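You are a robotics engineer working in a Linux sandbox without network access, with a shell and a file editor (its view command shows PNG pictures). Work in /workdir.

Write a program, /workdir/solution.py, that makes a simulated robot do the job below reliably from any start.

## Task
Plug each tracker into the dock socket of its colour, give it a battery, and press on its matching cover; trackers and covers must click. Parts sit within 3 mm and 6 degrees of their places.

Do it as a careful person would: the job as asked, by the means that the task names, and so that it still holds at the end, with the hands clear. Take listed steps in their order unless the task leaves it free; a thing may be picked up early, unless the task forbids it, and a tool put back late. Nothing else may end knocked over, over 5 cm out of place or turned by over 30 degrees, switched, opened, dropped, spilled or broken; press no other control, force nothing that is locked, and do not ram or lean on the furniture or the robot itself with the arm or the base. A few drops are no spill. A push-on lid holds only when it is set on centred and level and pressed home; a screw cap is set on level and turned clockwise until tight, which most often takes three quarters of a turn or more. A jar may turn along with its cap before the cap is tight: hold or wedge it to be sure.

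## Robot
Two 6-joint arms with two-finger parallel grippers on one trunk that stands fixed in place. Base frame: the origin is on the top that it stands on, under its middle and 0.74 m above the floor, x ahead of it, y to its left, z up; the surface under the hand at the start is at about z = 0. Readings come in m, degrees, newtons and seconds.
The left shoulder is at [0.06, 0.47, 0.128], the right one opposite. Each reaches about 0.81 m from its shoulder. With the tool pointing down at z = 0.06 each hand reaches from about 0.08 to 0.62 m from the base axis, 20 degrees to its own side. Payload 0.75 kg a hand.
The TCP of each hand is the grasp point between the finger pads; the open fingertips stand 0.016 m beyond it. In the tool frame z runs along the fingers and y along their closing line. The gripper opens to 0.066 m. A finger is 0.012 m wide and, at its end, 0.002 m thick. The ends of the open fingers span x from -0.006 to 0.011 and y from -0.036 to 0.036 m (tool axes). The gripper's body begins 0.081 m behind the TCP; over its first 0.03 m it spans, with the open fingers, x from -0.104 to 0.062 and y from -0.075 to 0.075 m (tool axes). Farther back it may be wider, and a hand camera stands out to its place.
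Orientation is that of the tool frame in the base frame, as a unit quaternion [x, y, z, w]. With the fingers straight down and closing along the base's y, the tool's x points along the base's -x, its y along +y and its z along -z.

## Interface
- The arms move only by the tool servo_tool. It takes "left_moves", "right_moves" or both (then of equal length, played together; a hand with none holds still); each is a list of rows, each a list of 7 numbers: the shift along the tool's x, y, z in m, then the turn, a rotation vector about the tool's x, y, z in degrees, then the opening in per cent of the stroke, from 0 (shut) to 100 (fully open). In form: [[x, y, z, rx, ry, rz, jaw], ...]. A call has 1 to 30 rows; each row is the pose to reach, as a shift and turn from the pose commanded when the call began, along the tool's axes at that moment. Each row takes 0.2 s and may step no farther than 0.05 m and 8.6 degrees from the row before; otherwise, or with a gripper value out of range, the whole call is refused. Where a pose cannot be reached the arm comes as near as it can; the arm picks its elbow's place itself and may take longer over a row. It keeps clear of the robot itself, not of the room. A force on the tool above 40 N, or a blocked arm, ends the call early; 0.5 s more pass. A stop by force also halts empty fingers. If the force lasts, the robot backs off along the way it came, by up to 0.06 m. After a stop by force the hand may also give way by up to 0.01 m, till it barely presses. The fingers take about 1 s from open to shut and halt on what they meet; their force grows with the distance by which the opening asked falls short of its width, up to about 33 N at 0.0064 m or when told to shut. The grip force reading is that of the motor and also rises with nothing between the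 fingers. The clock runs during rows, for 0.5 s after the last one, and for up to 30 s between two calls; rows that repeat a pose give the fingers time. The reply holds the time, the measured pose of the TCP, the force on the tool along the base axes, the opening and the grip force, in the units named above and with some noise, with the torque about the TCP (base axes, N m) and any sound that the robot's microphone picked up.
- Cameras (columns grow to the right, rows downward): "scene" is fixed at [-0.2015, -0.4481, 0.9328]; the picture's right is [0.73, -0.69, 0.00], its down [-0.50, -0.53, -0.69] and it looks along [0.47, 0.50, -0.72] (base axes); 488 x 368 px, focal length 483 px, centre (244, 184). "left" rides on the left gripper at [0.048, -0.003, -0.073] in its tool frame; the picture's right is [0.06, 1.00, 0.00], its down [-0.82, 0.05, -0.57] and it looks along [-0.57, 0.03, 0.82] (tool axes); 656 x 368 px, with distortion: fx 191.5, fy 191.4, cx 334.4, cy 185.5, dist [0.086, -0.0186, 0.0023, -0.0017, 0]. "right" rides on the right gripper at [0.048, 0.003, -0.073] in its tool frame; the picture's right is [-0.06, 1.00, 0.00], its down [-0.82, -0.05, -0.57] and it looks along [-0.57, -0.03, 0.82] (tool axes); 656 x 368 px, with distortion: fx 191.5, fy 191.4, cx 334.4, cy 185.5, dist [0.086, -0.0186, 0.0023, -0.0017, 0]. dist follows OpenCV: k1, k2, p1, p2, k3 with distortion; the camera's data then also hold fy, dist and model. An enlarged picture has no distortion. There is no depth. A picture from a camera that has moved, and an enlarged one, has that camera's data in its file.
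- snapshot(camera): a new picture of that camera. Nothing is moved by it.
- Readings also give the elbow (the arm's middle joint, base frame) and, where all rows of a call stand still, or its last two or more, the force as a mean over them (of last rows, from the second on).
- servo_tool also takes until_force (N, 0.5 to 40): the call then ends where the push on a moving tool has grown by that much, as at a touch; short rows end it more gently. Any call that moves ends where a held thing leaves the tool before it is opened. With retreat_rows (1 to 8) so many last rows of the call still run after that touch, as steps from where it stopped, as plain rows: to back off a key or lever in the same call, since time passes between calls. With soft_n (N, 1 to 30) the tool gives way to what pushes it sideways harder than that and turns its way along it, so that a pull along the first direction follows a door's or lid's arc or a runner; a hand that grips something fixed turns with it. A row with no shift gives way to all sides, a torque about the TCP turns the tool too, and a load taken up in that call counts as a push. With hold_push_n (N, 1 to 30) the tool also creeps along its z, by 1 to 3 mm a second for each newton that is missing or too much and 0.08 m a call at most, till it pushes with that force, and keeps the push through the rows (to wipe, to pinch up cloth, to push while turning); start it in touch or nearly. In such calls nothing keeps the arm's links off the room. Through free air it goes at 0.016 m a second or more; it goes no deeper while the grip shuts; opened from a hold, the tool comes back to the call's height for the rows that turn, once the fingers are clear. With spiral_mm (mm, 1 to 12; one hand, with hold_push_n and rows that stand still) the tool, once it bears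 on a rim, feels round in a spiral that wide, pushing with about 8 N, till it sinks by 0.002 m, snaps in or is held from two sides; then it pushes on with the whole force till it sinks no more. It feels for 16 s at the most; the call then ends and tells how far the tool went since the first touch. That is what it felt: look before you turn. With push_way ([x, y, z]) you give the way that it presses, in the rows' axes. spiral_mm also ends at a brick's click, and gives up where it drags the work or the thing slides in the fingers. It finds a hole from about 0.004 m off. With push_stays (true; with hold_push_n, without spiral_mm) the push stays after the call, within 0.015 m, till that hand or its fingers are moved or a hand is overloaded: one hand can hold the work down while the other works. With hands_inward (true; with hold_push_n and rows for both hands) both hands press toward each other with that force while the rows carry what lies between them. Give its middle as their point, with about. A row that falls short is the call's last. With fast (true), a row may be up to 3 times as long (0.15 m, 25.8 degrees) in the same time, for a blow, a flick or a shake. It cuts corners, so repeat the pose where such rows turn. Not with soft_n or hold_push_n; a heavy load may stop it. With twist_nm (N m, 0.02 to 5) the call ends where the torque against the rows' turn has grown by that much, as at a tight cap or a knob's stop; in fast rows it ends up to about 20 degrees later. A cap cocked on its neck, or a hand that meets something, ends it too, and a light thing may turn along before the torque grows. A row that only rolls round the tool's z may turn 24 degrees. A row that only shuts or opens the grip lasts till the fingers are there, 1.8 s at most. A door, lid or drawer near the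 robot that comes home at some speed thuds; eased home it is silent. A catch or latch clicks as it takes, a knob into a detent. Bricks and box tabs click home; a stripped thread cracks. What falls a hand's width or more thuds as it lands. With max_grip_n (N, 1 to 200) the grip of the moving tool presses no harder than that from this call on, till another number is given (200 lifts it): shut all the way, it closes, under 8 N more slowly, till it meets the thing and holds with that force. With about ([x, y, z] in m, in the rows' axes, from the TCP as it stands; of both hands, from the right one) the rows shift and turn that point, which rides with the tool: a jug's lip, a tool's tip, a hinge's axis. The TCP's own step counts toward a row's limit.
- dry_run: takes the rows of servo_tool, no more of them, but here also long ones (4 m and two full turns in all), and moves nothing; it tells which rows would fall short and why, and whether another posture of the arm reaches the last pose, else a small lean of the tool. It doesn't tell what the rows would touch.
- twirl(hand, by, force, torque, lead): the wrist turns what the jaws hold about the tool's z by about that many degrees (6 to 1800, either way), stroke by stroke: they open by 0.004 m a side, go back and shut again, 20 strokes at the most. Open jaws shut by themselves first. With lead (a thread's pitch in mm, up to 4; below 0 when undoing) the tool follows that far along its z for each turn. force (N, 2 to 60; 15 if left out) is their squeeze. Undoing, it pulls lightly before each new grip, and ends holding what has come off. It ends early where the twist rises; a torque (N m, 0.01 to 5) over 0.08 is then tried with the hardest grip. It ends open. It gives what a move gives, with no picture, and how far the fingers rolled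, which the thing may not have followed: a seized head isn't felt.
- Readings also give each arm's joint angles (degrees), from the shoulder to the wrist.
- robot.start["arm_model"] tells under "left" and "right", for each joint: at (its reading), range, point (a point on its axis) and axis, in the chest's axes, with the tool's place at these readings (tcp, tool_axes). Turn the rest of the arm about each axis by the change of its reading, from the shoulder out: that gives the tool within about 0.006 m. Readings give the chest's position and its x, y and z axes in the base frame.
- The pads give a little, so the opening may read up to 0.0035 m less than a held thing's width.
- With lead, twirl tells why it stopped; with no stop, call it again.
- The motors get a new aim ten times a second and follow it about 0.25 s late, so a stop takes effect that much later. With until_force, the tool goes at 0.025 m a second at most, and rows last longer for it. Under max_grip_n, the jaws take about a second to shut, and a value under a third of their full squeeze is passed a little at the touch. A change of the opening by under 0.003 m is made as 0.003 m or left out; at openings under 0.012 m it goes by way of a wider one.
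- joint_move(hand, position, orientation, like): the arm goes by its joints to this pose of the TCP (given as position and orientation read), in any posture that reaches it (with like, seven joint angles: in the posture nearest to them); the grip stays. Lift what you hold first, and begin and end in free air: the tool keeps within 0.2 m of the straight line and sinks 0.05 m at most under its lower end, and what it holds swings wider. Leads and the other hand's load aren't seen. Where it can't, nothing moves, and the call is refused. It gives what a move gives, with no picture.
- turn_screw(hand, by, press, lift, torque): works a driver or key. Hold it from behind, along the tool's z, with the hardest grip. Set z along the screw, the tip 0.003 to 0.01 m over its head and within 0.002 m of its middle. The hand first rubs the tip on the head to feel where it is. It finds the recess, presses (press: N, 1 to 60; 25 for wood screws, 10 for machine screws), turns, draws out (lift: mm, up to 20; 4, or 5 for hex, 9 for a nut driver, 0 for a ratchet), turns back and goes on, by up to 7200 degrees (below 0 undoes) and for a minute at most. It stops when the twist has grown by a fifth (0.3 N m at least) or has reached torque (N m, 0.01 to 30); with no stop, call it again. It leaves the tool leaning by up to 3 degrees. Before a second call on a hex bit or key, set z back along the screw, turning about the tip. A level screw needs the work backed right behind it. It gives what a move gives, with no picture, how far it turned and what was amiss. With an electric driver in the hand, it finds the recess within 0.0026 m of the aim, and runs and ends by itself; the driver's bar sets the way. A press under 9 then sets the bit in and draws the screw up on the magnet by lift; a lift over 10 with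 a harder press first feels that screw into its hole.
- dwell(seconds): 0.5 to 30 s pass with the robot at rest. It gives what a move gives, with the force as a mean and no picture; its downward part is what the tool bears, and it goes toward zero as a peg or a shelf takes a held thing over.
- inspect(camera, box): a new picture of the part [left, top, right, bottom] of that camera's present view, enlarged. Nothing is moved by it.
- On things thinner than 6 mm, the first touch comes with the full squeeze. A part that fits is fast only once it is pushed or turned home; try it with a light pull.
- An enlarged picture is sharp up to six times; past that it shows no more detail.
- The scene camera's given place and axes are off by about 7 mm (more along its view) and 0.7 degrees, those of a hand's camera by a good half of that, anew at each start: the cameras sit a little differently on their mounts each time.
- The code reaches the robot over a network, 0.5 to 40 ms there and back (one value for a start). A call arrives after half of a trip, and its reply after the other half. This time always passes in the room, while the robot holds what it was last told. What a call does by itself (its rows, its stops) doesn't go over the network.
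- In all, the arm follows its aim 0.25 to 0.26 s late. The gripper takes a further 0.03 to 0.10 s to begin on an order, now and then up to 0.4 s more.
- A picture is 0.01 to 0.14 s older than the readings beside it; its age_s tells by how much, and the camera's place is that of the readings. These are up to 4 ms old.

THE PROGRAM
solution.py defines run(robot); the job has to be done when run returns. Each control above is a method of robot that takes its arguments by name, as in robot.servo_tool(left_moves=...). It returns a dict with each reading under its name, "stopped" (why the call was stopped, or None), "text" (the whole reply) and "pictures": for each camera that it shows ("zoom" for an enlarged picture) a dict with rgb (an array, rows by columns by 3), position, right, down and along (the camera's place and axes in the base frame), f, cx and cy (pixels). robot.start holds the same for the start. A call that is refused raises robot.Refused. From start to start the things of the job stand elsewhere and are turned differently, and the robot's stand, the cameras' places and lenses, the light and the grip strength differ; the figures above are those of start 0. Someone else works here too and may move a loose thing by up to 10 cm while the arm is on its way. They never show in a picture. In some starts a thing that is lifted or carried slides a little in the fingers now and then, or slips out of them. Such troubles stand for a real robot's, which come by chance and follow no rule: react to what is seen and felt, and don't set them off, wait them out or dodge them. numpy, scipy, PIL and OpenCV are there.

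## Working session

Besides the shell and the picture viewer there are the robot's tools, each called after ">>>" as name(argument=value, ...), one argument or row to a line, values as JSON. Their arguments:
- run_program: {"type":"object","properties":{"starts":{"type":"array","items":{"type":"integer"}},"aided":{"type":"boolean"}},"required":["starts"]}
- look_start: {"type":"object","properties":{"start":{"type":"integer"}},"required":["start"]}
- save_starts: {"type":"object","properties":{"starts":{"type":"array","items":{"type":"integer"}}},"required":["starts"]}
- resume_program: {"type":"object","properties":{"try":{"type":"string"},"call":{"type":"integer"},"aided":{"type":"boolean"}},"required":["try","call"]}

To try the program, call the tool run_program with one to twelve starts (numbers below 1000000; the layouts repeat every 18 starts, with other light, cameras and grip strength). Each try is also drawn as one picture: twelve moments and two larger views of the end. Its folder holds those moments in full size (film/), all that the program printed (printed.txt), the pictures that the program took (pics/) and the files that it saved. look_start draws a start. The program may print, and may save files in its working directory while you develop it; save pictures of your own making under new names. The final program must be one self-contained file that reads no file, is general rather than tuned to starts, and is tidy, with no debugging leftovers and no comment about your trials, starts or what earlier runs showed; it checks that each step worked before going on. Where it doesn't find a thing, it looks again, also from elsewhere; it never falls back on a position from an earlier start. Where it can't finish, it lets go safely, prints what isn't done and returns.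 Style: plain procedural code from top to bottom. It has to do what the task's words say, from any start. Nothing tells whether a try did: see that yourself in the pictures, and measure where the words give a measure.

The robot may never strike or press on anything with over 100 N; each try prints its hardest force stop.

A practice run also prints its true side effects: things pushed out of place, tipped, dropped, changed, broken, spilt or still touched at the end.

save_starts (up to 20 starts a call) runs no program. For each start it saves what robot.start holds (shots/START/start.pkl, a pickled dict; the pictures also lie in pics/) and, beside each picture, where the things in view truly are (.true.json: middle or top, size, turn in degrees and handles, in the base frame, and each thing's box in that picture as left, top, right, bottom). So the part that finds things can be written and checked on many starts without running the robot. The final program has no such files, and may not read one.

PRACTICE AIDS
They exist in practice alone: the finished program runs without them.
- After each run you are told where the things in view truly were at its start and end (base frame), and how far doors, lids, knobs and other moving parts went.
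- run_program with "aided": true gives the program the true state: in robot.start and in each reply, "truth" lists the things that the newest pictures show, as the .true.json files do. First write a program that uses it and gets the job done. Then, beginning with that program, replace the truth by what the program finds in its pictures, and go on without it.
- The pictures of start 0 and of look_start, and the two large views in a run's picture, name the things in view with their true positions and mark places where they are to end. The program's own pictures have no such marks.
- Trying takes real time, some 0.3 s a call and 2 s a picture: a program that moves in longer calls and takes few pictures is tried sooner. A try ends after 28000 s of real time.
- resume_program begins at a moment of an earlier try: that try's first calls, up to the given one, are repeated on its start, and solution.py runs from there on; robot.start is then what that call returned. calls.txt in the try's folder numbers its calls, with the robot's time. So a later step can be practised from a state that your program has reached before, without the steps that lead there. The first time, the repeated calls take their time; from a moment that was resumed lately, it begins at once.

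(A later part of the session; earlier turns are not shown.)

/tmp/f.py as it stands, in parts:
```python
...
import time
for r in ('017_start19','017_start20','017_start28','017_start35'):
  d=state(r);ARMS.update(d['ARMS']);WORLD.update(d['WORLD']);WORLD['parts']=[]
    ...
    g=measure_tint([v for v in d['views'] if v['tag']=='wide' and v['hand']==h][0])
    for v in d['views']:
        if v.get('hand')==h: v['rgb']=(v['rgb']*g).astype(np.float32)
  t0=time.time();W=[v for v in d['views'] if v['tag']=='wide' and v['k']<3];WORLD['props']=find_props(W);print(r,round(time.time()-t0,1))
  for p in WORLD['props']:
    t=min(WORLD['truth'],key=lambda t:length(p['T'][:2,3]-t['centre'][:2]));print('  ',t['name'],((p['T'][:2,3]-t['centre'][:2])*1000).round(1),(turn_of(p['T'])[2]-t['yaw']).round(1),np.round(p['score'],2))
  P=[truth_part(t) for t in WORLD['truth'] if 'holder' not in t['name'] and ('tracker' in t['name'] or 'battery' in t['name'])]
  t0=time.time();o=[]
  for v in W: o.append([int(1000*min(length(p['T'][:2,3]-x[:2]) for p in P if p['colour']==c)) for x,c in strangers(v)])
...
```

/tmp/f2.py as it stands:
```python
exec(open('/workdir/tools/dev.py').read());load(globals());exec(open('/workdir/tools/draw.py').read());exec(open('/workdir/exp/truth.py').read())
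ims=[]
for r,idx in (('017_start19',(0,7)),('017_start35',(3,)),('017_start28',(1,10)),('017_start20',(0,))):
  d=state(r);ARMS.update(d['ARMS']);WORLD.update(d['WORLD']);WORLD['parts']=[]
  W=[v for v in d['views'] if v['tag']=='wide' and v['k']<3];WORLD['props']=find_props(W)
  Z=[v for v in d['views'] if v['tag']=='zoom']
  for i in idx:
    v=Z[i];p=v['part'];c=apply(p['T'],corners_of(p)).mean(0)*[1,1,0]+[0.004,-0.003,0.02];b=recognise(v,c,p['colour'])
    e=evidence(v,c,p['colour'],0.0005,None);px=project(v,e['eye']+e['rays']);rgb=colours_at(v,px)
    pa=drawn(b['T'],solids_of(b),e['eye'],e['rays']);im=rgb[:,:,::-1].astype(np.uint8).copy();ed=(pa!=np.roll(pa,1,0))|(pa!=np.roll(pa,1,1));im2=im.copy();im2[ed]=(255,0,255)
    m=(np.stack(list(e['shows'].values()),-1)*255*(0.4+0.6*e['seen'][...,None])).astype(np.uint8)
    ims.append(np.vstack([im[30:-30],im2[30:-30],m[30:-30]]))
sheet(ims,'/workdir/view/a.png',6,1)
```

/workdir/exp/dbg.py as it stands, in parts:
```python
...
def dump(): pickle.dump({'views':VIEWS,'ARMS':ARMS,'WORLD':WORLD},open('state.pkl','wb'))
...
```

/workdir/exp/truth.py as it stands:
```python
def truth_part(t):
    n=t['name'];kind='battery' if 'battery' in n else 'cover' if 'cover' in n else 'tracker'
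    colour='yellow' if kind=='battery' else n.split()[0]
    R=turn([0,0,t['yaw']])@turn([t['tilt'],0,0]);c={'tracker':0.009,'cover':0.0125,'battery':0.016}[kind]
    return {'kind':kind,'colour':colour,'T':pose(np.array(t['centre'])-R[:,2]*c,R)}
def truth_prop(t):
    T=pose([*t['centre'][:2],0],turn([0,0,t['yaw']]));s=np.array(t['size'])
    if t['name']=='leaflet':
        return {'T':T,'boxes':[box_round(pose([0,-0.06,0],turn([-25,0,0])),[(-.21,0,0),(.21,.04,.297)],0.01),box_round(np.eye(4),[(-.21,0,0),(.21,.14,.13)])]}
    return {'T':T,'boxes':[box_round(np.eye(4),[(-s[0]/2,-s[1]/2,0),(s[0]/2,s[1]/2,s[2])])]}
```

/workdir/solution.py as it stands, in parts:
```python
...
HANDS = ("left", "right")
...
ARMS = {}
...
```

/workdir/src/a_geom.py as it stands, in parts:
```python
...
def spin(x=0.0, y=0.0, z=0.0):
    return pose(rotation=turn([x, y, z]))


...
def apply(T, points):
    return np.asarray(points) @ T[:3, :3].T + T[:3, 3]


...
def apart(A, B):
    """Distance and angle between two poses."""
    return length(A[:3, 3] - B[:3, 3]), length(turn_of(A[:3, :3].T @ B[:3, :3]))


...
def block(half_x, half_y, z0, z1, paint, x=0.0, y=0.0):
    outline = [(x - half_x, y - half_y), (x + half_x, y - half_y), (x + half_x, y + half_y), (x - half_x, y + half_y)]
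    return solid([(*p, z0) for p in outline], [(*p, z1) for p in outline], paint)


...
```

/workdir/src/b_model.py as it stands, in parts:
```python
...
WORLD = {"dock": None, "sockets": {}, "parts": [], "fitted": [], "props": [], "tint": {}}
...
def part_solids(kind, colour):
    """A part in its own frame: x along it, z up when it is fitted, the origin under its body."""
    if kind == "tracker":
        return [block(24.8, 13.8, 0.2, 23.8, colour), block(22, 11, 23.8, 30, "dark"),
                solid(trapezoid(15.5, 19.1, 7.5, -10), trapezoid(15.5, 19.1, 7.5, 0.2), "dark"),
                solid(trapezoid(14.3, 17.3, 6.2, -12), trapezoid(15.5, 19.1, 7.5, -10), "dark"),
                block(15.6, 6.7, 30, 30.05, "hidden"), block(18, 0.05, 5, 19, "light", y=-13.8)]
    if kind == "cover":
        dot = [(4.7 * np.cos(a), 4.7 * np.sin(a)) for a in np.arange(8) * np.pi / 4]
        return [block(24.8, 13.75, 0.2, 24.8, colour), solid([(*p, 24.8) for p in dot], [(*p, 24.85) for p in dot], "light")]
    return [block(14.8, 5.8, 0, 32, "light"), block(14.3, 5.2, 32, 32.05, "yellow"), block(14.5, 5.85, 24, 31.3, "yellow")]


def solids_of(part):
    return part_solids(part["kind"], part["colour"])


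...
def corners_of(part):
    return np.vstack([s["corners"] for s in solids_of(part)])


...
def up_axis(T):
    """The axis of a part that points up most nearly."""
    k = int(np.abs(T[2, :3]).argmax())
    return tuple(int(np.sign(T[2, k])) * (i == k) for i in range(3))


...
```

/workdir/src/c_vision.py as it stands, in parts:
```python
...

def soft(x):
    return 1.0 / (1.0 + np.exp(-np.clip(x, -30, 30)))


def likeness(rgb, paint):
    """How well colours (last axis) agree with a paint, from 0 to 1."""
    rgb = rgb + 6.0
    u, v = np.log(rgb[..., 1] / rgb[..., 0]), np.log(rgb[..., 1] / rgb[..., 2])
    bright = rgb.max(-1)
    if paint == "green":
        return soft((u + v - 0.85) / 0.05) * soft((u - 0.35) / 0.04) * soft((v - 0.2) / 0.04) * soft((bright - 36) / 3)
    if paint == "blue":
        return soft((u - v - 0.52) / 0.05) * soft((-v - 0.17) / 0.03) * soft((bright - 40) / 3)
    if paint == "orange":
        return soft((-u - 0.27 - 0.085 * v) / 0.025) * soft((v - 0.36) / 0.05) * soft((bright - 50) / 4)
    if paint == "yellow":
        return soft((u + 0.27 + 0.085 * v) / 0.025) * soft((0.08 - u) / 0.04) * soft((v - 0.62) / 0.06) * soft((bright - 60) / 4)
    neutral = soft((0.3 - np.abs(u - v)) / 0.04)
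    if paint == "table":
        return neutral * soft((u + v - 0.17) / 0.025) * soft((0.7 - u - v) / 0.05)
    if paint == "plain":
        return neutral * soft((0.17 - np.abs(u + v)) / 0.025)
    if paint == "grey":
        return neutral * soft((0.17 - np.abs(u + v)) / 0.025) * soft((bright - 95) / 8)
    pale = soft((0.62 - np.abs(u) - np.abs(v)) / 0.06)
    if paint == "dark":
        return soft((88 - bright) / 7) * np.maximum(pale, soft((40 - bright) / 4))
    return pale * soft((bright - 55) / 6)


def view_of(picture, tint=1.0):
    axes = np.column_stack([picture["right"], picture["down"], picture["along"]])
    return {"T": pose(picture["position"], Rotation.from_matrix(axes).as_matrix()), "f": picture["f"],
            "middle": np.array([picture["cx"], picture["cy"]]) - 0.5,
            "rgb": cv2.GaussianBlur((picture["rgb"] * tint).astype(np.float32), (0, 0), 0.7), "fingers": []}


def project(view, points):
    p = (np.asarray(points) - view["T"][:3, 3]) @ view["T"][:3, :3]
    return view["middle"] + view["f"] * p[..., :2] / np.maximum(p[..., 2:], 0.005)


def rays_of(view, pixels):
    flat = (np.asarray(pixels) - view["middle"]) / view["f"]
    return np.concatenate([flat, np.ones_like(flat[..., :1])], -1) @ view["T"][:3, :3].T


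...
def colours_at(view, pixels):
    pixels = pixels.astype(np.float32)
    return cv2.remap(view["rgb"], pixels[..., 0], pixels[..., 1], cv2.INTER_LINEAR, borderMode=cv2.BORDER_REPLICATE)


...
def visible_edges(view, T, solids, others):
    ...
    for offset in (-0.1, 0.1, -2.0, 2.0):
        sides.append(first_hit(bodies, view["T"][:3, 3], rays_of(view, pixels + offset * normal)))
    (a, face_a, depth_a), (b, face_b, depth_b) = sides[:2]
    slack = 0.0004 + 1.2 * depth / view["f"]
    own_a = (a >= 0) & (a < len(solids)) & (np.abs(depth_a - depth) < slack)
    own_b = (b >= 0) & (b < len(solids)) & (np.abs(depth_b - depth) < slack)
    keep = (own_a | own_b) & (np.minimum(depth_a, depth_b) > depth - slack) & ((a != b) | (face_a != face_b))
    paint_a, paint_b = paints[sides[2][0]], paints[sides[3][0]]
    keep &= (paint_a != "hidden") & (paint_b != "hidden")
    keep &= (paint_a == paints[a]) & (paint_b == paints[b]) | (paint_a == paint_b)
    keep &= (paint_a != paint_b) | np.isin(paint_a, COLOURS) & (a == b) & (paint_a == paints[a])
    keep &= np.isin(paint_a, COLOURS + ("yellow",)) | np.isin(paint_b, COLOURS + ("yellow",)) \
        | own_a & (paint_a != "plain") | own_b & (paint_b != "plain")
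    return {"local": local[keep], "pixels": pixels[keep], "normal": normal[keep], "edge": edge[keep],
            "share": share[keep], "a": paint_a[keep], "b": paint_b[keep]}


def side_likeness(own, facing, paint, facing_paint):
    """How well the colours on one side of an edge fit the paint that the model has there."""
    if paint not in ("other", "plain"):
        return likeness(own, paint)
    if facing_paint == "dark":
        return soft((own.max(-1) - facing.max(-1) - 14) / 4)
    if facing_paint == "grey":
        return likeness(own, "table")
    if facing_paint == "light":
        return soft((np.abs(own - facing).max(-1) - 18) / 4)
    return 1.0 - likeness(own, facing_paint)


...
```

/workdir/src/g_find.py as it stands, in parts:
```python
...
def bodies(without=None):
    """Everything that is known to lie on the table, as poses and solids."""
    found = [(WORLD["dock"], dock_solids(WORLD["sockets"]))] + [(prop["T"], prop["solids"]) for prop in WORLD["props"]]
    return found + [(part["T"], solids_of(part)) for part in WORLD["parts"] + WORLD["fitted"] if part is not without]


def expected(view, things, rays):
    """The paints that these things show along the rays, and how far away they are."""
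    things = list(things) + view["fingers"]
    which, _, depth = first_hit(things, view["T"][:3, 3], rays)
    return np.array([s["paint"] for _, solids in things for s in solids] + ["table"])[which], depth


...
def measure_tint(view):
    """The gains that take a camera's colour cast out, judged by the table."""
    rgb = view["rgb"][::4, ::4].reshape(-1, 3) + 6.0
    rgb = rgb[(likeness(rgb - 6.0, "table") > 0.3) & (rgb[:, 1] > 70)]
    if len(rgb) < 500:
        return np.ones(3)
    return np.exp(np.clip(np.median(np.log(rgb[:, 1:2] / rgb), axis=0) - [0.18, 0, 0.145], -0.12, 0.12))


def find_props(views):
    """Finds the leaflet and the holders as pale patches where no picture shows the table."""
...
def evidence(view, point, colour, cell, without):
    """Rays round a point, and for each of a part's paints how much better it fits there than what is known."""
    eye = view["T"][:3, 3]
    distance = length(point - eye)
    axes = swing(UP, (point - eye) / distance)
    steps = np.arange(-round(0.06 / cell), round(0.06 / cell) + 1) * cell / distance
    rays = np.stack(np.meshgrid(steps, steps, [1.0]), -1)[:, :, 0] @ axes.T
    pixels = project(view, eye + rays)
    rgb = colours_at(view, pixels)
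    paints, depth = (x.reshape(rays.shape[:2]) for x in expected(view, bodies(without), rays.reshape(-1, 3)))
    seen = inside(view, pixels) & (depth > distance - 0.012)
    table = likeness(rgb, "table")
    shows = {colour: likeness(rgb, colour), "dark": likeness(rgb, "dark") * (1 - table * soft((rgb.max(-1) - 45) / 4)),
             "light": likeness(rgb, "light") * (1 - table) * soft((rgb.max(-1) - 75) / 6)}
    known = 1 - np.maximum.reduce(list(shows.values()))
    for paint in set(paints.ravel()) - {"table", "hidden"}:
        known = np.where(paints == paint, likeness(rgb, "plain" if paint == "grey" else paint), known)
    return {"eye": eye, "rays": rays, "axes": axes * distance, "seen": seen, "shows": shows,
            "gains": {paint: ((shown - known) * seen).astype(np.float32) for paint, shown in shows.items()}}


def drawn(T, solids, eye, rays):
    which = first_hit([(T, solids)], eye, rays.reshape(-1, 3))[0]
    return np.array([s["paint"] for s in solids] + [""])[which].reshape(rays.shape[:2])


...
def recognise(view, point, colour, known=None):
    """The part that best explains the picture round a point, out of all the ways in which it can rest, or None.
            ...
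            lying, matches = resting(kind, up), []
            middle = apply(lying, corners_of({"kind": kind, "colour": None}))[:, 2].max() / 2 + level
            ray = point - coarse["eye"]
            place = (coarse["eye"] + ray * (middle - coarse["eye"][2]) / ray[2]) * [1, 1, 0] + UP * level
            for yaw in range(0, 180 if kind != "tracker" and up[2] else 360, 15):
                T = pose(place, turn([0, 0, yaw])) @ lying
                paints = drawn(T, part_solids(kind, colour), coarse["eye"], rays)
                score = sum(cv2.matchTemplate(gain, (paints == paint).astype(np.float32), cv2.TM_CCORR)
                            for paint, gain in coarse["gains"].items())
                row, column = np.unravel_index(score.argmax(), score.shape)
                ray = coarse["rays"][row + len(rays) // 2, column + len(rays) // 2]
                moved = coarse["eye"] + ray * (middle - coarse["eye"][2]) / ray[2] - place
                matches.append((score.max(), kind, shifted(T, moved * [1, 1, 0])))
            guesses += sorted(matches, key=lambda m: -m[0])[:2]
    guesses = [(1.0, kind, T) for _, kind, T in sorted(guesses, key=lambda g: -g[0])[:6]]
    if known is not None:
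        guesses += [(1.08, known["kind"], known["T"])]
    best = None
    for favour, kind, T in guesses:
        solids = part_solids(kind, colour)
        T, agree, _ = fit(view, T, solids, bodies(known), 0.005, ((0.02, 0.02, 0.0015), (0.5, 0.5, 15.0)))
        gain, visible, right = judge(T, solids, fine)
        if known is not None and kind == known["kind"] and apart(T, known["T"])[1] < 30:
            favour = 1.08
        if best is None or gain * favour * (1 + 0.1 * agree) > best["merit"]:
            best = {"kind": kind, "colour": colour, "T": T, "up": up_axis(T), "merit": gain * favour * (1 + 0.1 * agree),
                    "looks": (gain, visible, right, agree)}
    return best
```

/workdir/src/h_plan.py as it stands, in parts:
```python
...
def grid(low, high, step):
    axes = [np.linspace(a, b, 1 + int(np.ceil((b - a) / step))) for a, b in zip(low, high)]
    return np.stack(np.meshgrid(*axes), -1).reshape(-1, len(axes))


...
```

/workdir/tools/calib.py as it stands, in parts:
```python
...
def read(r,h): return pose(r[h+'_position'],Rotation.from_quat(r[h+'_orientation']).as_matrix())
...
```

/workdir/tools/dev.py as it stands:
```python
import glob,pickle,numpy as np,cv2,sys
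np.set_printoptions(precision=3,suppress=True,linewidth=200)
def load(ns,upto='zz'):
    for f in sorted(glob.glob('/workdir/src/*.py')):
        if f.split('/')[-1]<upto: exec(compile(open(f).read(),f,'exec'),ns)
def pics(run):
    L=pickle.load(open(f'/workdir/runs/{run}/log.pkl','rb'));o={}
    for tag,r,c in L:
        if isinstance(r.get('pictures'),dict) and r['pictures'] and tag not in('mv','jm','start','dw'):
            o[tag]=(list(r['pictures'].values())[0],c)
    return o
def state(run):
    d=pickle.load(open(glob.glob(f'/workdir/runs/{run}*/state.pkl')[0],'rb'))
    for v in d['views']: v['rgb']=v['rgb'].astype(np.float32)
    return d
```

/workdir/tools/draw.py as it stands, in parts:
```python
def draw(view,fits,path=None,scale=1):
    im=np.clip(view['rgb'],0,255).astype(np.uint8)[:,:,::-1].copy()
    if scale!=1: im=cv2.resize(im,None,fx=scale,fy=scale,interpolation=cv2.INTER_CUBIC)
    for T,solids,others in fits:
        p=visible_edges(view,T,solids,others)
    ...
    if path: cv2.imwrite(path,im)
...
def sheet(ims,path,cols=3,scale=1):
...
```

View /workdir/view/a.png

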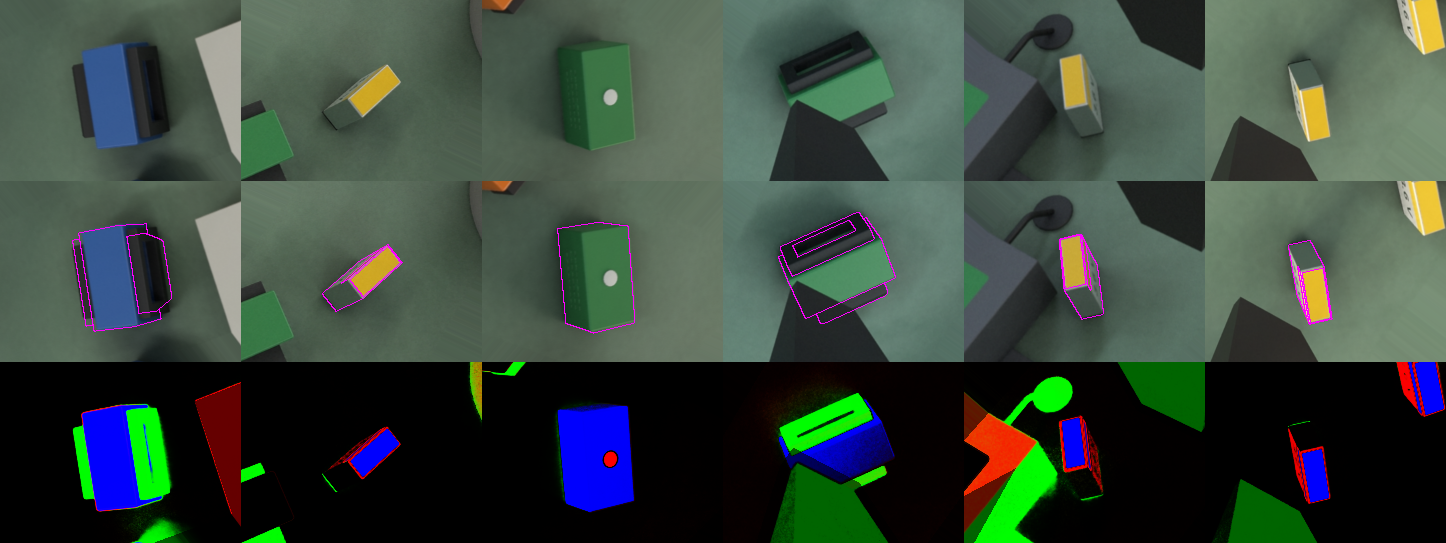

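```bash
cd /workdir && python3 - <<'E'
p='src/b_model.py';s=open(p).read()
s=s.replace('30, 30.05, "hidden")','30, 30.05, "slot")').replace('block(14.8, 5.8, 0, 32, "light")','block(14.8, 5.8, 0, 32, "shell")')
open(p,'w').write(s)
p='src/c_vision.py';s=open(p).read()
s=s.replace('''        return soft((u + v - 0.85) / 0.05) * soft((u - 0.35) / 0.04) * soft((v - 0.2) / 0.04) * soft((bright - 36) / 3)''',
'''        vivid = soft((u + v - 0.85 + 0.25 * soft((bright - 115) / 12)) / 0.05)
        return vivid * soft((u - 0.32) / 0.04) * soft((v - 0.18) / 0.04) * soft((bright - 36) / 3)''')
s=s.replace('''    keep &= (paint_a != "hidden") & (paint_b != "hidden")''','''    keep &= ~np.isin(paint_a, ("hidden", "slot")) & ~np.isin(paint_b, ("hidden", "slot"))''')
s=s.replace('if facing_paint == "light":','if facing_paint in ("light", "shell"):')
open(p,'w').write(s)
p='src/g_find.py';s=open(p).read()
a=s.index('    for paint in set(paints.ravel())');b=s.index('def drawn')
s=s[:a]+'''    shows["slot"], shows["shell"] = np.maximum(shows["dark"], shows[colour]), np.maximum(shows["light"], 0.85 * table)
    for paint in set(paints.ravel()) - {"table", "hidden"}:
        known = np.where(paints == paint, shows.get(paint, likeness(rgb, "plain" if paint == "grey" else paint)), known)
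    gains = {paint: ((shown * (4 if paint == "light" else 1) - known) * seen).astype(np.float32) for paint, shown in shows.items()}
    return {"eye": eye, "rays": rays, "seen": seen, "shows": shows, "gains": gains}


'''+s[b:]
s=s.replace('''                            for paint, gain in coarse["gains"].items())''','''                            for paint, gain in coarse["gains"].items() if (paints == paint).any())''')
s=s.replace('''    guesses = [(1.0, kind, T) for _, kind, T in sorted(guesses, key=lambda g: -g[0])[:6]]''','''    guesses = [(1.0, kind, T) for _, kind, T in sorted(guesses, key=lambda g: -g[0])[:6]]''')
s=s.replace('''        if best is None or gain * favour * (1 + 0.1 * agree) > best["merit"]:
            best = {"kind": kind, "colour": colour, "T": T, "up": up_axis(T), "merit": gain * favour * (1 + 0.1 * agree),
                    "looks": (gain, visible, right, agree)}
    return best''','''        best.append({"kind": kind, "colour": colour, "T": T, "up": up_axis(T), "merit": gain * favour * (1 + 0.2 * agree),
                    "looks": (gain, visible, right, agree)})
    return sorted(best,key=lambda b:-b['merit'])''').replace("    best = None\n    for favour","    best = []\n    for favour")
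open(p,'w').write(s)
p='/tmp/f.py';s=open(p).read()
a=s.index("  for p in WORLD['props']");b=s.index("  for v in d['views']:\n    if v['tag']=='zoom'")
s=s[:a]+'''  for v in d['views']:
    if v['tag']=='zoom':
        p=v['part'];c=apply(p['T'],corners_of(p)).mean(0)*[1,1,0]+[0.004,-0.003,0.02];B=recognise(v,c,p['colour'])
        ok=[b['kind']==p['kind'] and min(apart(b['T']@spin(z=a),p['T'])[1] for a in ((0,) if p['kind']=='tracker' else (0,180)))<8 for b in B]
        g=[b for b,o in zip(B,ok) if o];w=[b for b,o in zip(B,ok) if not o]
        if B[0]['looks'][1]>0.6: print(p['kind'][0]+p['colour'][0],'%.2f'%(g[0]['merit']/max(w[0]['merit'],1) if g and w else 0 if w else 9),'(%.2f %.2f %.2f)'%B[0]['looks'][1:],end='; ')
'''
s=s.replace("('017_start19',","('016_start22','016_start27','017_start19',").replace("print(r,round(time.time()-t0,1))","print('\\n',r,len(WORLD['props']))")
open(p,'w').write(s)
E
python3 /tmp/f.py | sed 's/0\./\./g'
```

```text
 016_start22 3
by 1.66 (1.00 .86 .56); by 2.05 (1.00 .78 .77); tb 1.06 (.96 .94 .83); cb 1.14 (.64 .97 .85); co 1.07 (1.00 .98 .90); cg 1.08 (1.00 .99 .70); to 1.38 (1.00 .97 .98); tg 1.33 (1.00 .95 .99); by 1.16 (1.00 .78 .54); cb 1.15 (1.00 .97 .77); cg 1.02 (1.00 .96 .66); by 1.68 (1.00 .90 .62); by 1.86 (1.00 .83 .61); tb 1.36 (1.00 .95 .89); cg 1.07 (1.00 .94 .90); by 2.16 (1.00 .88 .71); by 2.10 (1.00 .81 .89); cb 1.09 (1.00 .94 .86); 
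 016_start27 3
by 1.73 (1.00 .84 .64); tb .99 (.96 .70 .31); cb 1.13 (.92 .95 .84); to 1.14 (1.00 .85 .44); co 1.37 (1.00 .59 .86); tg 1.37 (1.00 .91 .95); to 1.14 (.84 .91 .77); co 1.18 (1.00 .90 .62); tb 1.51 (1.00 .93 .81); cb 1.14 (1.00 .97 .76); to 1.17 (1.00 .91 .56); tg 1.32 (1.00 .90 .79); by 1.62 (1.00 .90 .66); by 2.91 (1.00 .80 .94); by 1.90 (1.00 .90 .86); by 1.79 (1.00 .89 .84); by 1.49 (1.00 .83 .90); by 1.65 (1.00 .80 .43); by 1.93 (1.00 .87 .85); cb 1.09 (1.00 .94 .89); 
 017_start19 3
tb 1.38 (1.00 .97 1.00); cb 1.10 (.96 .98 .88); to 1.33 (1.00 .95 .82); cb 1.11 (1.00 .98 .89); co 1.11 (1.00 .99 .90); cg 1.08 (1.00 .97 .89); by 2.31 (1.00 .83 .85); tg 1.49 (1.00 .96 .96); by 2.51 (1.00 .89 .83); by 2.33 (1.00 .81 .86); 
 017_start20 3
by 1.90 (1.00 .84 .78); by 1.96 (1.00 .78 .98); to 1.30 (1.00 .92 .41); tg 1.28 (1.00 .86 .68); tb 1.35 (1.00 .95 .99); cb 1.12 (1.00 .97 .65); to 1.20 (1.00 .89 .82); cb 1.13 (.73 .98 .86); co 1.12 (1.00 .99 .70); cg 1.10 (1.00 .98 .74); by 1.94 (.88 .85 .98); by 1.11 (1.00 .71 .79); by 1.91 (1.00 .88 1.00); 
 017_start28 3
co 1.12 (1.00 .98 .66); tg 1.29 (.75 .90 .99); cg 1.11 (1.00 .95 .74); cb 1.14 (.96 .97 .70); to 1.22 (.96 .91 .97); tb 1.38 (.95 .97 .98); cb 1.10 (1.00 .99 .90); by 1.35 (1.00 .78 .63); by 1.76 (1.00 .84 .83); by 2.03 (1.00 .76 .91); by 1.88 (1.00 .81 .67); 
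 017_start35 3
tb 1.19 (.99 .96 .84); co 1.13 (1.00 .97 .81); cb 1.11 (1.00 .98 .89); cg 1.08 (1.00 .96 .80); to 1.35 (1.00 .96 .88); tg 1.36 (1.00 .95 .94); by 2.03 (1.00 .84 .75); by 2.32 (1.00 .85 .81); by 1.88 (1.00 .82 .84); 
```

```bash
cd /workdir && sed -i "s/^for r,idx in .*/for r,idx in (('016_start27',(1,3,4,5,6)),('016_start22',(2,8,12))):/; s/b=recognise(v,c,p\['colour'\])/v['rgb']=(v['rgb']*measure_tint([w for w in W if w['hand']==v['hand']][0])).astype(np.float32);b=recognise(v,c,p['colour'])[0];print(colours_at(v,project(v,apply(b['T'],[[(0,13.8e-3,.012),(.012,0,.025)]]))).round())/; s/6,1)$/8,0.8)/; s/np.stack(list(e\['shows'\].values()),-1)/np.stack(list(e['shows'].values())[:3],-1)/" /tmp/f2.py; python3 /tmp/f2.py | tr -d '\n'
```

```text
[[[109. 153. 222.]  [ 95. 139. 210.]]][[[241. 161.  69.]  [202. 135.  79.]]][[[173.  91.  38.]  [242. 184. 125.]]][[[ 86. 171. 107.]  [ 58.  59.  58.]]][[[44. 44. 43.]  [40. 41. 39.]]][[[ 71.  96. 146.]  [ 49.  49.  49.]]][[[ 58. 127.  76.]  [ 45.  48.  48.]]][[[ 69. 125.  80.]  [ 66. 122.  78.]]]
```

View /workdir/view/a.png

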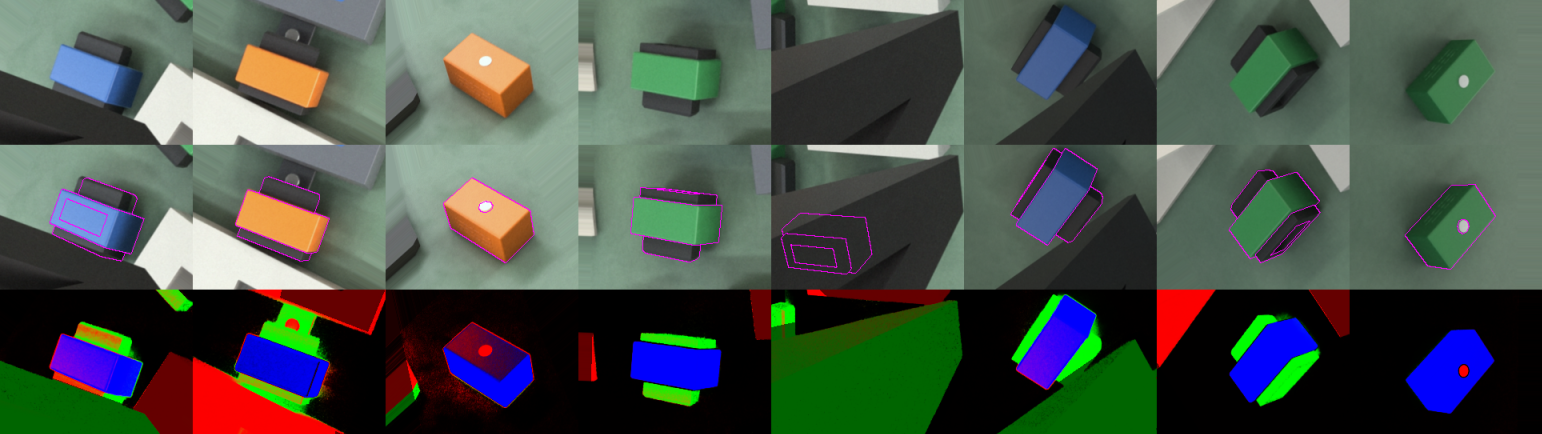

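```bash
cd /workdir && cat > /tmp/lab.py <<'E'
exec(open('/workdir/tools/dev.py').read());load(globals());exec(open('/workdir/tools/draw.py').read());exec(open('/workdir/exp/truth.py').read())
D={}
def add(v,things,skip=()):
    px=grid((2,2),(v['rgb'].shape[1]-3,v['rgb'].shape[0]-3),4)
    pa=[expected(v,things,rays_of(v,px+o))[0] for o in ((0,0),(5,0),(-5,0),(0,5),(0,-5))]
    ok=np.all([p==pa[0] for p in pa],0);c=colours_at(v,px[None])[0]
    for k in set(pa[0])-set(skip):
        x=c[ok&(pa[0]==k)];D.setdefault(k,[]).append(x[np.random.permutation(len(x))[:150]])
for r in ('016_start22','016_start27','017_start19','017_start20','017_start28','017_start35'):
  d=state(r);ARMS.update(d['ARMS']);WORLD.update(d['WORLD']);WORLD['parts']=[]
  W=[v for v in d['views'] if v['tag']=='wide' and v['k']<3]
  for h in HANDS:
    g=measure_tint([v for v in W if v['hand']==h][0])
    for v in d['views']:
        if v.get('hand')==h: v['rgb']=(v['rgb']*g).astype(np.float32)
  WORLD['props']=find_props(W)
  for v in d['views']:
    if v['tag']=='zoom':
        p=v['part'];c=apply(p['T'],corners_of(p)).mean(0)*[1,1,0]+[0.004,-0.003,0.02];b=recognise(v,c,p['colour'])[0]
        if b['looks'][1]>0.8 and b['looks'][3]>0.4: add(v,bodies()+[(b['T'],solids_of(b))],('hidden',))
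for r in ('012','013'):
  for v in state(r)['views']:
    if v.get('fits'):
        T,so,ot=v['fits'][0];add(v,[(T,so)]+list(ot[:1]),('hidden','light'))
D={k:np.vstack(x) for k,x in D.items()};pickle.dump(D,open('/tmp/D.pkl','wb'))
E
python3 /tmp/lab.py; cat > /tmp/pl.py <<'E'
import pickle,numpy as np,cv2
D=pickle.load(open('/tmp/D.pkl','rb'));col={'blue':(255,80,0),'orange':(0,110,255),'green':(0,200,0),'yellow':(0,230,230),'table':(120,140,120),'dark':(0,0,0),'plain':(200,0,200),'grey':(200,160,160),'shell':(0,0,180),'light':(200,200,0)}
A=np.full((420,740,3),255,np.uint8);B=np.full((4,420,185,3),255,np.uint8)
for k in ('table','plain','grey','dark','shell','light','blue','orange','green','yellow'):
    x=D[k];x=x[np.random.permutation(len(x))[:5000]]+6;hsv=cv2.cvtColor(x[None].astype(np.float32),cv2.COLOR_RGB2HSV)[0]
    for h,s,v in hsv:
        A[int(410-s*400),int(h*2.05)]=col[k]
        j=0 if h<39 else 1 if h<75 else 2 if h<175 else 3
        B[j,int(410-s*400),int(min(v,260)*0.7)]=col[k]
B=np.hstack(B)
for s in np.arange(0,1.01,.1):
    for I in (A,B): I[int(410-s*400),::6]=0
for h in range(0,360,20): A[::6,int(h*2.05)]=0;cv2.putText(A,str(h),(int(h*2.05),418),0,.3,(0,0,0))
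for j in range(4):
    B[:,j*185]=0
    for v in (50,100,150,200): B[::6,j*185+int(v*.7)]=0
cv2.imwrite('/workdir/view/a.png',np.hstack([A,B]))
E
python3 /tmp/pl.py
```

```text
(no output)
```

View /workdir/view/a.png

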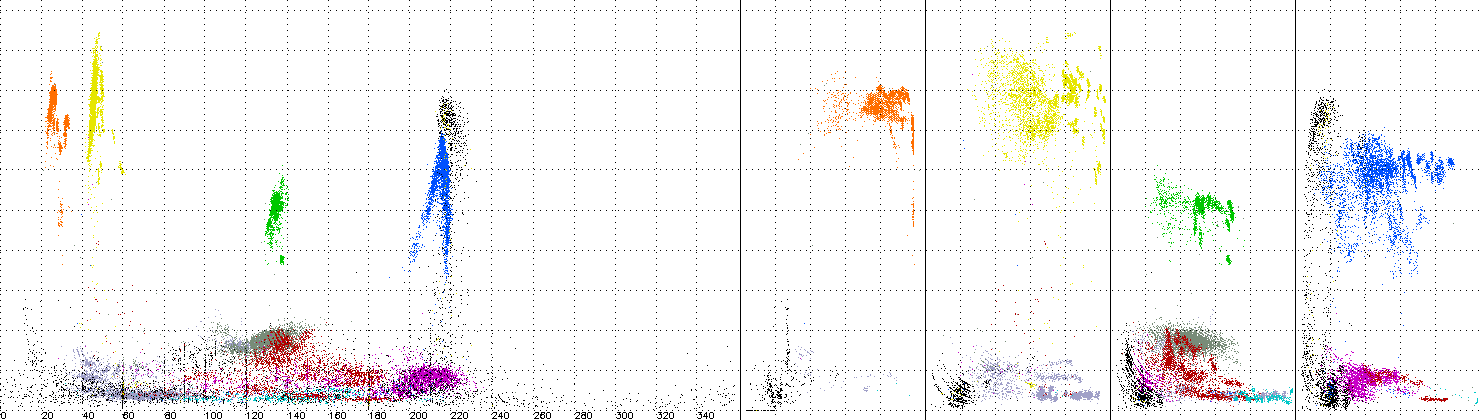

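```bash
cd /workdir && python3 - <<'E'
p='src/c_vision.py';s=open(p).read()
a=s.index('def likeness');b=s.index('def view_of')
s=s[:a]+'''def likeness(rgb, paint):
    """How well colours (last axis) agree with a paint, from 0 to 1."""
    red, green, blue = np.moveaxis(rgb, -1, 0)
    bright = np.maximum(np.maximum(red, green), blue)
    saturation = (bright - np.minimum(np.minimum(red, green), blue)) / (bright + 6)
    hue = np.degrees(np.arctan2(np.sqrt(3) * (green - blue), 2 * red - green - blue)) % 360
    vivid = soft((saturation - 0.31) / 0.02) * soft((bright - 34) / 3)
    low, high = HUES.get(paint, HUES["green"])
    tinted = soft((hue - low) / 1.5) * soft((high - hue) / 1.5)
    if paint in HUES:
        return vivid * tinted
    table = (1 - vivid) * tinted * soft((saturation - 0.115) / 0.012) * soft((bright - 45) / 4)
    plain = 1 - vivid - table
    return {"table": table, "plain": plain, "grey": plain * soft((bright - 90) / 8), "light": plain * soft((bright - 105) / 8),
            "dark": plain * soft((105 - bright) / 8), "shell": (1 - vivid) * soft((bright - 50) / 5)}[paint]


'''+s[b:]
s=s.replace('''def soft(x):''','''HUES = {"orange": (4, 38), "yellow": (38, 70), "green": (92, 168), "blue": (185, 240)}


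def soft(x):''')
open(p,'w').write(s)
p='src/g_find.py';s=open(p).read()
a=s.index('    table = likeness(rgb, "table")\n    shows');b=s.index('    for paint in set(paints.ravel())')
s=s[:a]+'''    shows = {paint: likeness(rgb, paint) for paint in (colour, "dark", "light", "shell")}
    known = 1 - shows[colour] - likeness(rgb, "plain")
    shows["slot"], shows["shell"] = shows["dark"] + shows[colour], shows["shell"] * (1 - 0.15 * known)
'''+s[b:]
s=s.replace('''rgb = rgb[(likeness(rgb - 6.0, "table") > 0.3) & (rgb[:, 1] > 70)]''','''rgb = rgb[(likeness(rgb - 6.0, "table") > 0.2) & (rgb[:, 1] > 70)]''')
open(p,'w').write(s)
E
python3 /tmp/f.py | sed 's/0\./\./g; s/1\.00 //g'
```

```text
 016_start22 3
by 1.79 (.93 .65); by 2.06 (.90 .76); tb 1.17 (.96 .96 .83); cb 1.13 (.64 .98 .85); co 1.06 (.99 .90); cg 1.09 (.99 .68); to 1.29 (.96 .80); tg 1.32 (.96 .99); by 1.29 (.88 .72); cb 1.12 (.99 .81); cg 1.02 (.98 .68); by 1.68 (.95 .64); by 1.90 (.93 .91); tb 1.33 (.97 .88); cg 1.06 (.97 .91); by 1.84 (.94 .71); by 1.39 (.88 .89); cb 1.07 (.99 .85); 
 016_start27 3
by 1.78 (.95 .78); tb 1.12 (.96 .95 .85); cb 1.11 (.92 .98 .87); to 1.16 (.95 .51); co 1.07 (.99 .93); tg 1.33 (.95 .73); to 1.07 (.84 .96 .43); co 1.13 (.97 .62); tb 1.48 (.96 .83); cb 1.11 (.99 .90); to 1.15 (.96 .49); tg 1.31 (.94 .47); by 1.60 (.94 .63); by 1.95 (.95 .88); by 2.01 (.97 .74); by 1.82 (.95 .85); by .00 (.89 .15); by 1.46 (.89 .74); by 1.93 (.95 .85); cb 1.07 (.99 .89); 
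 017_start19 3
tb 1.39 (.97 .99); cb 1.09 (.96 .99 .88); to 1.34 (.96 .78); cb 1.10 (.84); co 1.09 (.99 .90); cg 1.09 (.99 .89); by 1.84 (.91 .79); tg 1.49 (.97 .97); by 1.94 (.92 .83); by 1.97 (.92 .86); 
 017_start20 3
by 1.71 (.91 .79); by 1.96 (.95 .99); to 1.13 (.90 .35); tg 1.28 (.93 .60); tb 1.31 (.97 .94); cb 1.12 (.98 .67); to 1.12 (.92 .58); cb 1.11 (.73 .99 .86); co 1.11 (.99 .68); cg 1.10 (.98 .72); by 1.86 (.88 .95 .96); by 1.98 (.83 .79); by 1.80 (.94 .99); 
 017_start28 3
co 1.11 (.99 .67); tg 1.37 (.75 .93 .98); cg 1.10 (.99 .85); cb 1.11 (.96 .99 .77); to 1.21 (.97 .92 .97); tb 1.34 (.95 .97 .95); cb 1.09 (.99 .90); by 2.33 (.89 .75); by 1.87 (.91 .83); by 1.90 (.89 .92); by 1.73 (.89 .76); 
 017_start35 3
tb 1.18 (.99 .97 .91); co 1.10 (.99 .89); cb 1.10 (.99 .89); cg 1.08 (.98 .89); to 1.28 (.96 .69); tg 1.34 (.97 .95); by 2.16 (.93 .76); by 2.09 (.91 .82); by 1.89 (.92 .85); 
```

```bash
cd /workdir && cat > /tmp/f3.py <<'E'
exec(open('/workdir/tools/dev.py').read());load(globals());exec(open('/workdir/tools/draw.py').read());exec(open('/workdir/exp/truth.py').read())
ims=[]
for r in ('016_start27','017_start20'):
  d=state(r);ARMS.update(d['ARMS']);WORLD.update(d['WORLD']);WORLD['parts']=[]
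  W=[v for v in d['views'] if v['tag']=='wide' and v['k']<3]
  for h in HANDS:
    g=measure_tint([v for v in W if v['hand']==h][0])
    for v in d['views']:
        if v.get('hand')==h: v['rgb']=(v['rgb']*g).astype(np.float32)
  WORLD['props']=find_props(W)
  for v in [v for v in d['views'] if v['tag']=='zoom']:
    p=v['part'];c=apply(p['T'],corners_of(p)).mean(0)*[1,1,0]+[0.004,-0.003,0.02];b=recognise(v,c,p['colour'])[0]
    if b['looks'][1]>0.8 and b['looks'][3]<0.6:
        im=draw(v,[(b['T'],solids_of(b),bodies())]);u=project(v,c).astype(int);im=np.pad(im,((130,130),(130,130),(0,0)));ims.append(cv2.resize(im[u[1]:u[1]+260,u[0]:u[0]+260],None,fx=1.4,fy=1.4))
sheet(ims[:8],'/workdir/view/a.png',4,1)
E
python3 /tmp/f3.py
```

```text
(no output)
```

View /workdir/view/a.png

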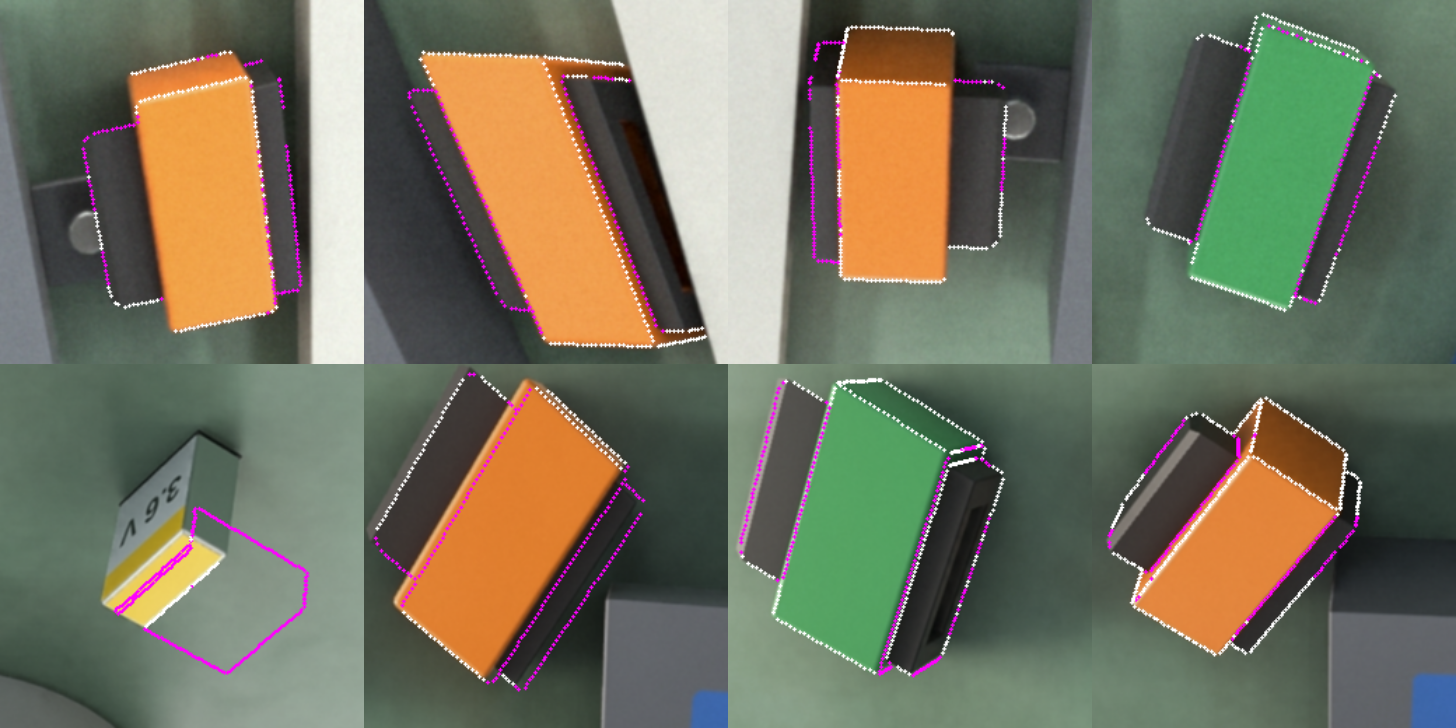

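```bash
cd /workdir && python3 - <<'E'
p='src/c_vision.py';s=open(p).read()
s=s.replace('''    if paint not in ("other", "plain"):
        return likeness(own, paint)
''','''    if paint == "dark":
        return soft((115 - own.max(-1)) / 8) * np.maximum(likeness(own, paint), soft((facing.max(-1) - own.max(-1) - 10) / 4))
    if paint not in ("other", "plain"):
        return likeness(own, paint)
''')
s=s.replace('soft((own.max(-1) - facing.max(-1) - 14) / 4)','np.maximum(soft((own.max(-1) - facing.max(-1) - 14) / 4), likeness(own, "table") * likeness(facing, "dark"))')
open(p,'w').write(s)
E
sed -i "s/^        im=draw/        print(p['kind'],c,ground_under(c),b['looks'],[q['T'][:2,3] for q in WORLD['props']]);im=draw/" /tmp/f3.py; python3 /tmp/f3.py
```

```text
tracker [0.232 0.169 0.02 ] 0.0 (np.float32(1868.5798), np.float64(1.0), np.float64(0.9503186834625275), 0.5882352941176471) [array([ 0.534, -0.061]), array([0.24 , 0.236]), array([ 0.245, -0.302])]
battery [ 0.11  -0.079  0.02 ] 0.0 (np.float32(611.8236), np.float64(1.0), np.float64(0.8879783727977624), 0.1506849315068493) [array([ 0.534, -0.061]), array([0.24 , 0.236]), array([ 0.245, -0.302])]
```

```bash
cd /workdir && python3 - <<'E'
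p='src/c_vision.py';s=open(p).read()
s=s.replace('soft((saturation - 0.115) / 0.012)','soft((saturation - 0.1) / 0.012)')
open(p,'w').write(s)
p='src/g_find.py';s=open(p).read()
s=s.replace('''    return {"eye": eye, "rays": rays, "seen"''','''    gains["shell"] = np.minimum(gains["shell"], 0.3)
    return {"eye": eye, "rays": rays, "seen"''')
open(p,'w').write(s)
p='/tmp/f.py';s=open(p).read()
s=s.replace("'%.2f'%(g[0]['merit']/max(w[0]['merit'],1) if g and w else 0 if w else 9),'(%.2f %.2f %.2f)'%B[0]['looks'][1:],end='; ')","'%d'%(100*(g[0]['merit']/max(w[0]['merit'],1) if g and w else 0 if w else 9)),'%d'%(100*B[0]['looks'][3]),end=';')").replace("len(WORLD['props']))","[np.round(p['score'][:2],2) for p in WORLD['props']])")
open(p,'w').write(s)
E
python3 /tmp/f.py | sed 's/array//g'
```

```text
 016_start22 [([1.28, 0.57]), ([1.79, 0.78]), ([1.72, 0.94])]
by 239 65;by 200 76;tb 116 82;cb 112 84;co 105 90;cg 108 67;to 134 99;tg 132 99;by 141 72;cb 112 81;cg 102 68;by 258 64;by 238 91;tb 133 90;cg 105 90;by 241 70;by 157 89;cb 106 85;
 016_start27 [([1.35, 1.  ]), ([1.73, 0.81]), ([1.76, 1.  ])]
by 235 78;tb 111 85;cb 110 86;to 117 61;co 107 92;tg 136 95;to 110 77;co 113 61;tb 149 85;cb 110 90;to 117 67;tg 137 95;by 225 63;by 259 88;by 258 73;by 238 84;by 103 89;by 193 74;by 229 85;cb 106 89;
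 017_start19 [([1.45, 0.85]), ([1.68, 1.  ]), ([1.66, 1.  ])]
tb 138 99;cb 108 87;to 134 86;cb 110 83;co 109 89;cg 108 89;by 250 78;tg 148 97;by 256 83;by 254 86;
 017_start20 [([1.53, 0.86]), ([1.58, 1.  ]), ([1.51, 1.  ])]
by 221 79;by 193 98;to 114 84;tg 134 64;tb 128 94;cb 111 66;to 117 91;cb 110 85;co 111 67;cg 109 71;by 194 96;by 218 79;by 240 98;
 017_start28 [([1.46, 0.75]), ([1.72, 0.82]), ([1.54, 0.99])]
co 110 67;tg 136 99;cg 110 85;cb 110 77;to 120 97;tb 136 98;cb 108 89;by 237 75;by 231 83;by 201 91;by 228 75;
 017_start35 [([1.51, 0.91]), ([1.53, 0.9 ]), ([1.61, 1.  ])]
tb 117 92;co 110 88;cb 110 89;cg 107 88;to 133 90;tg 135 96;by 248 75;by 251 81;by 222 84;
```

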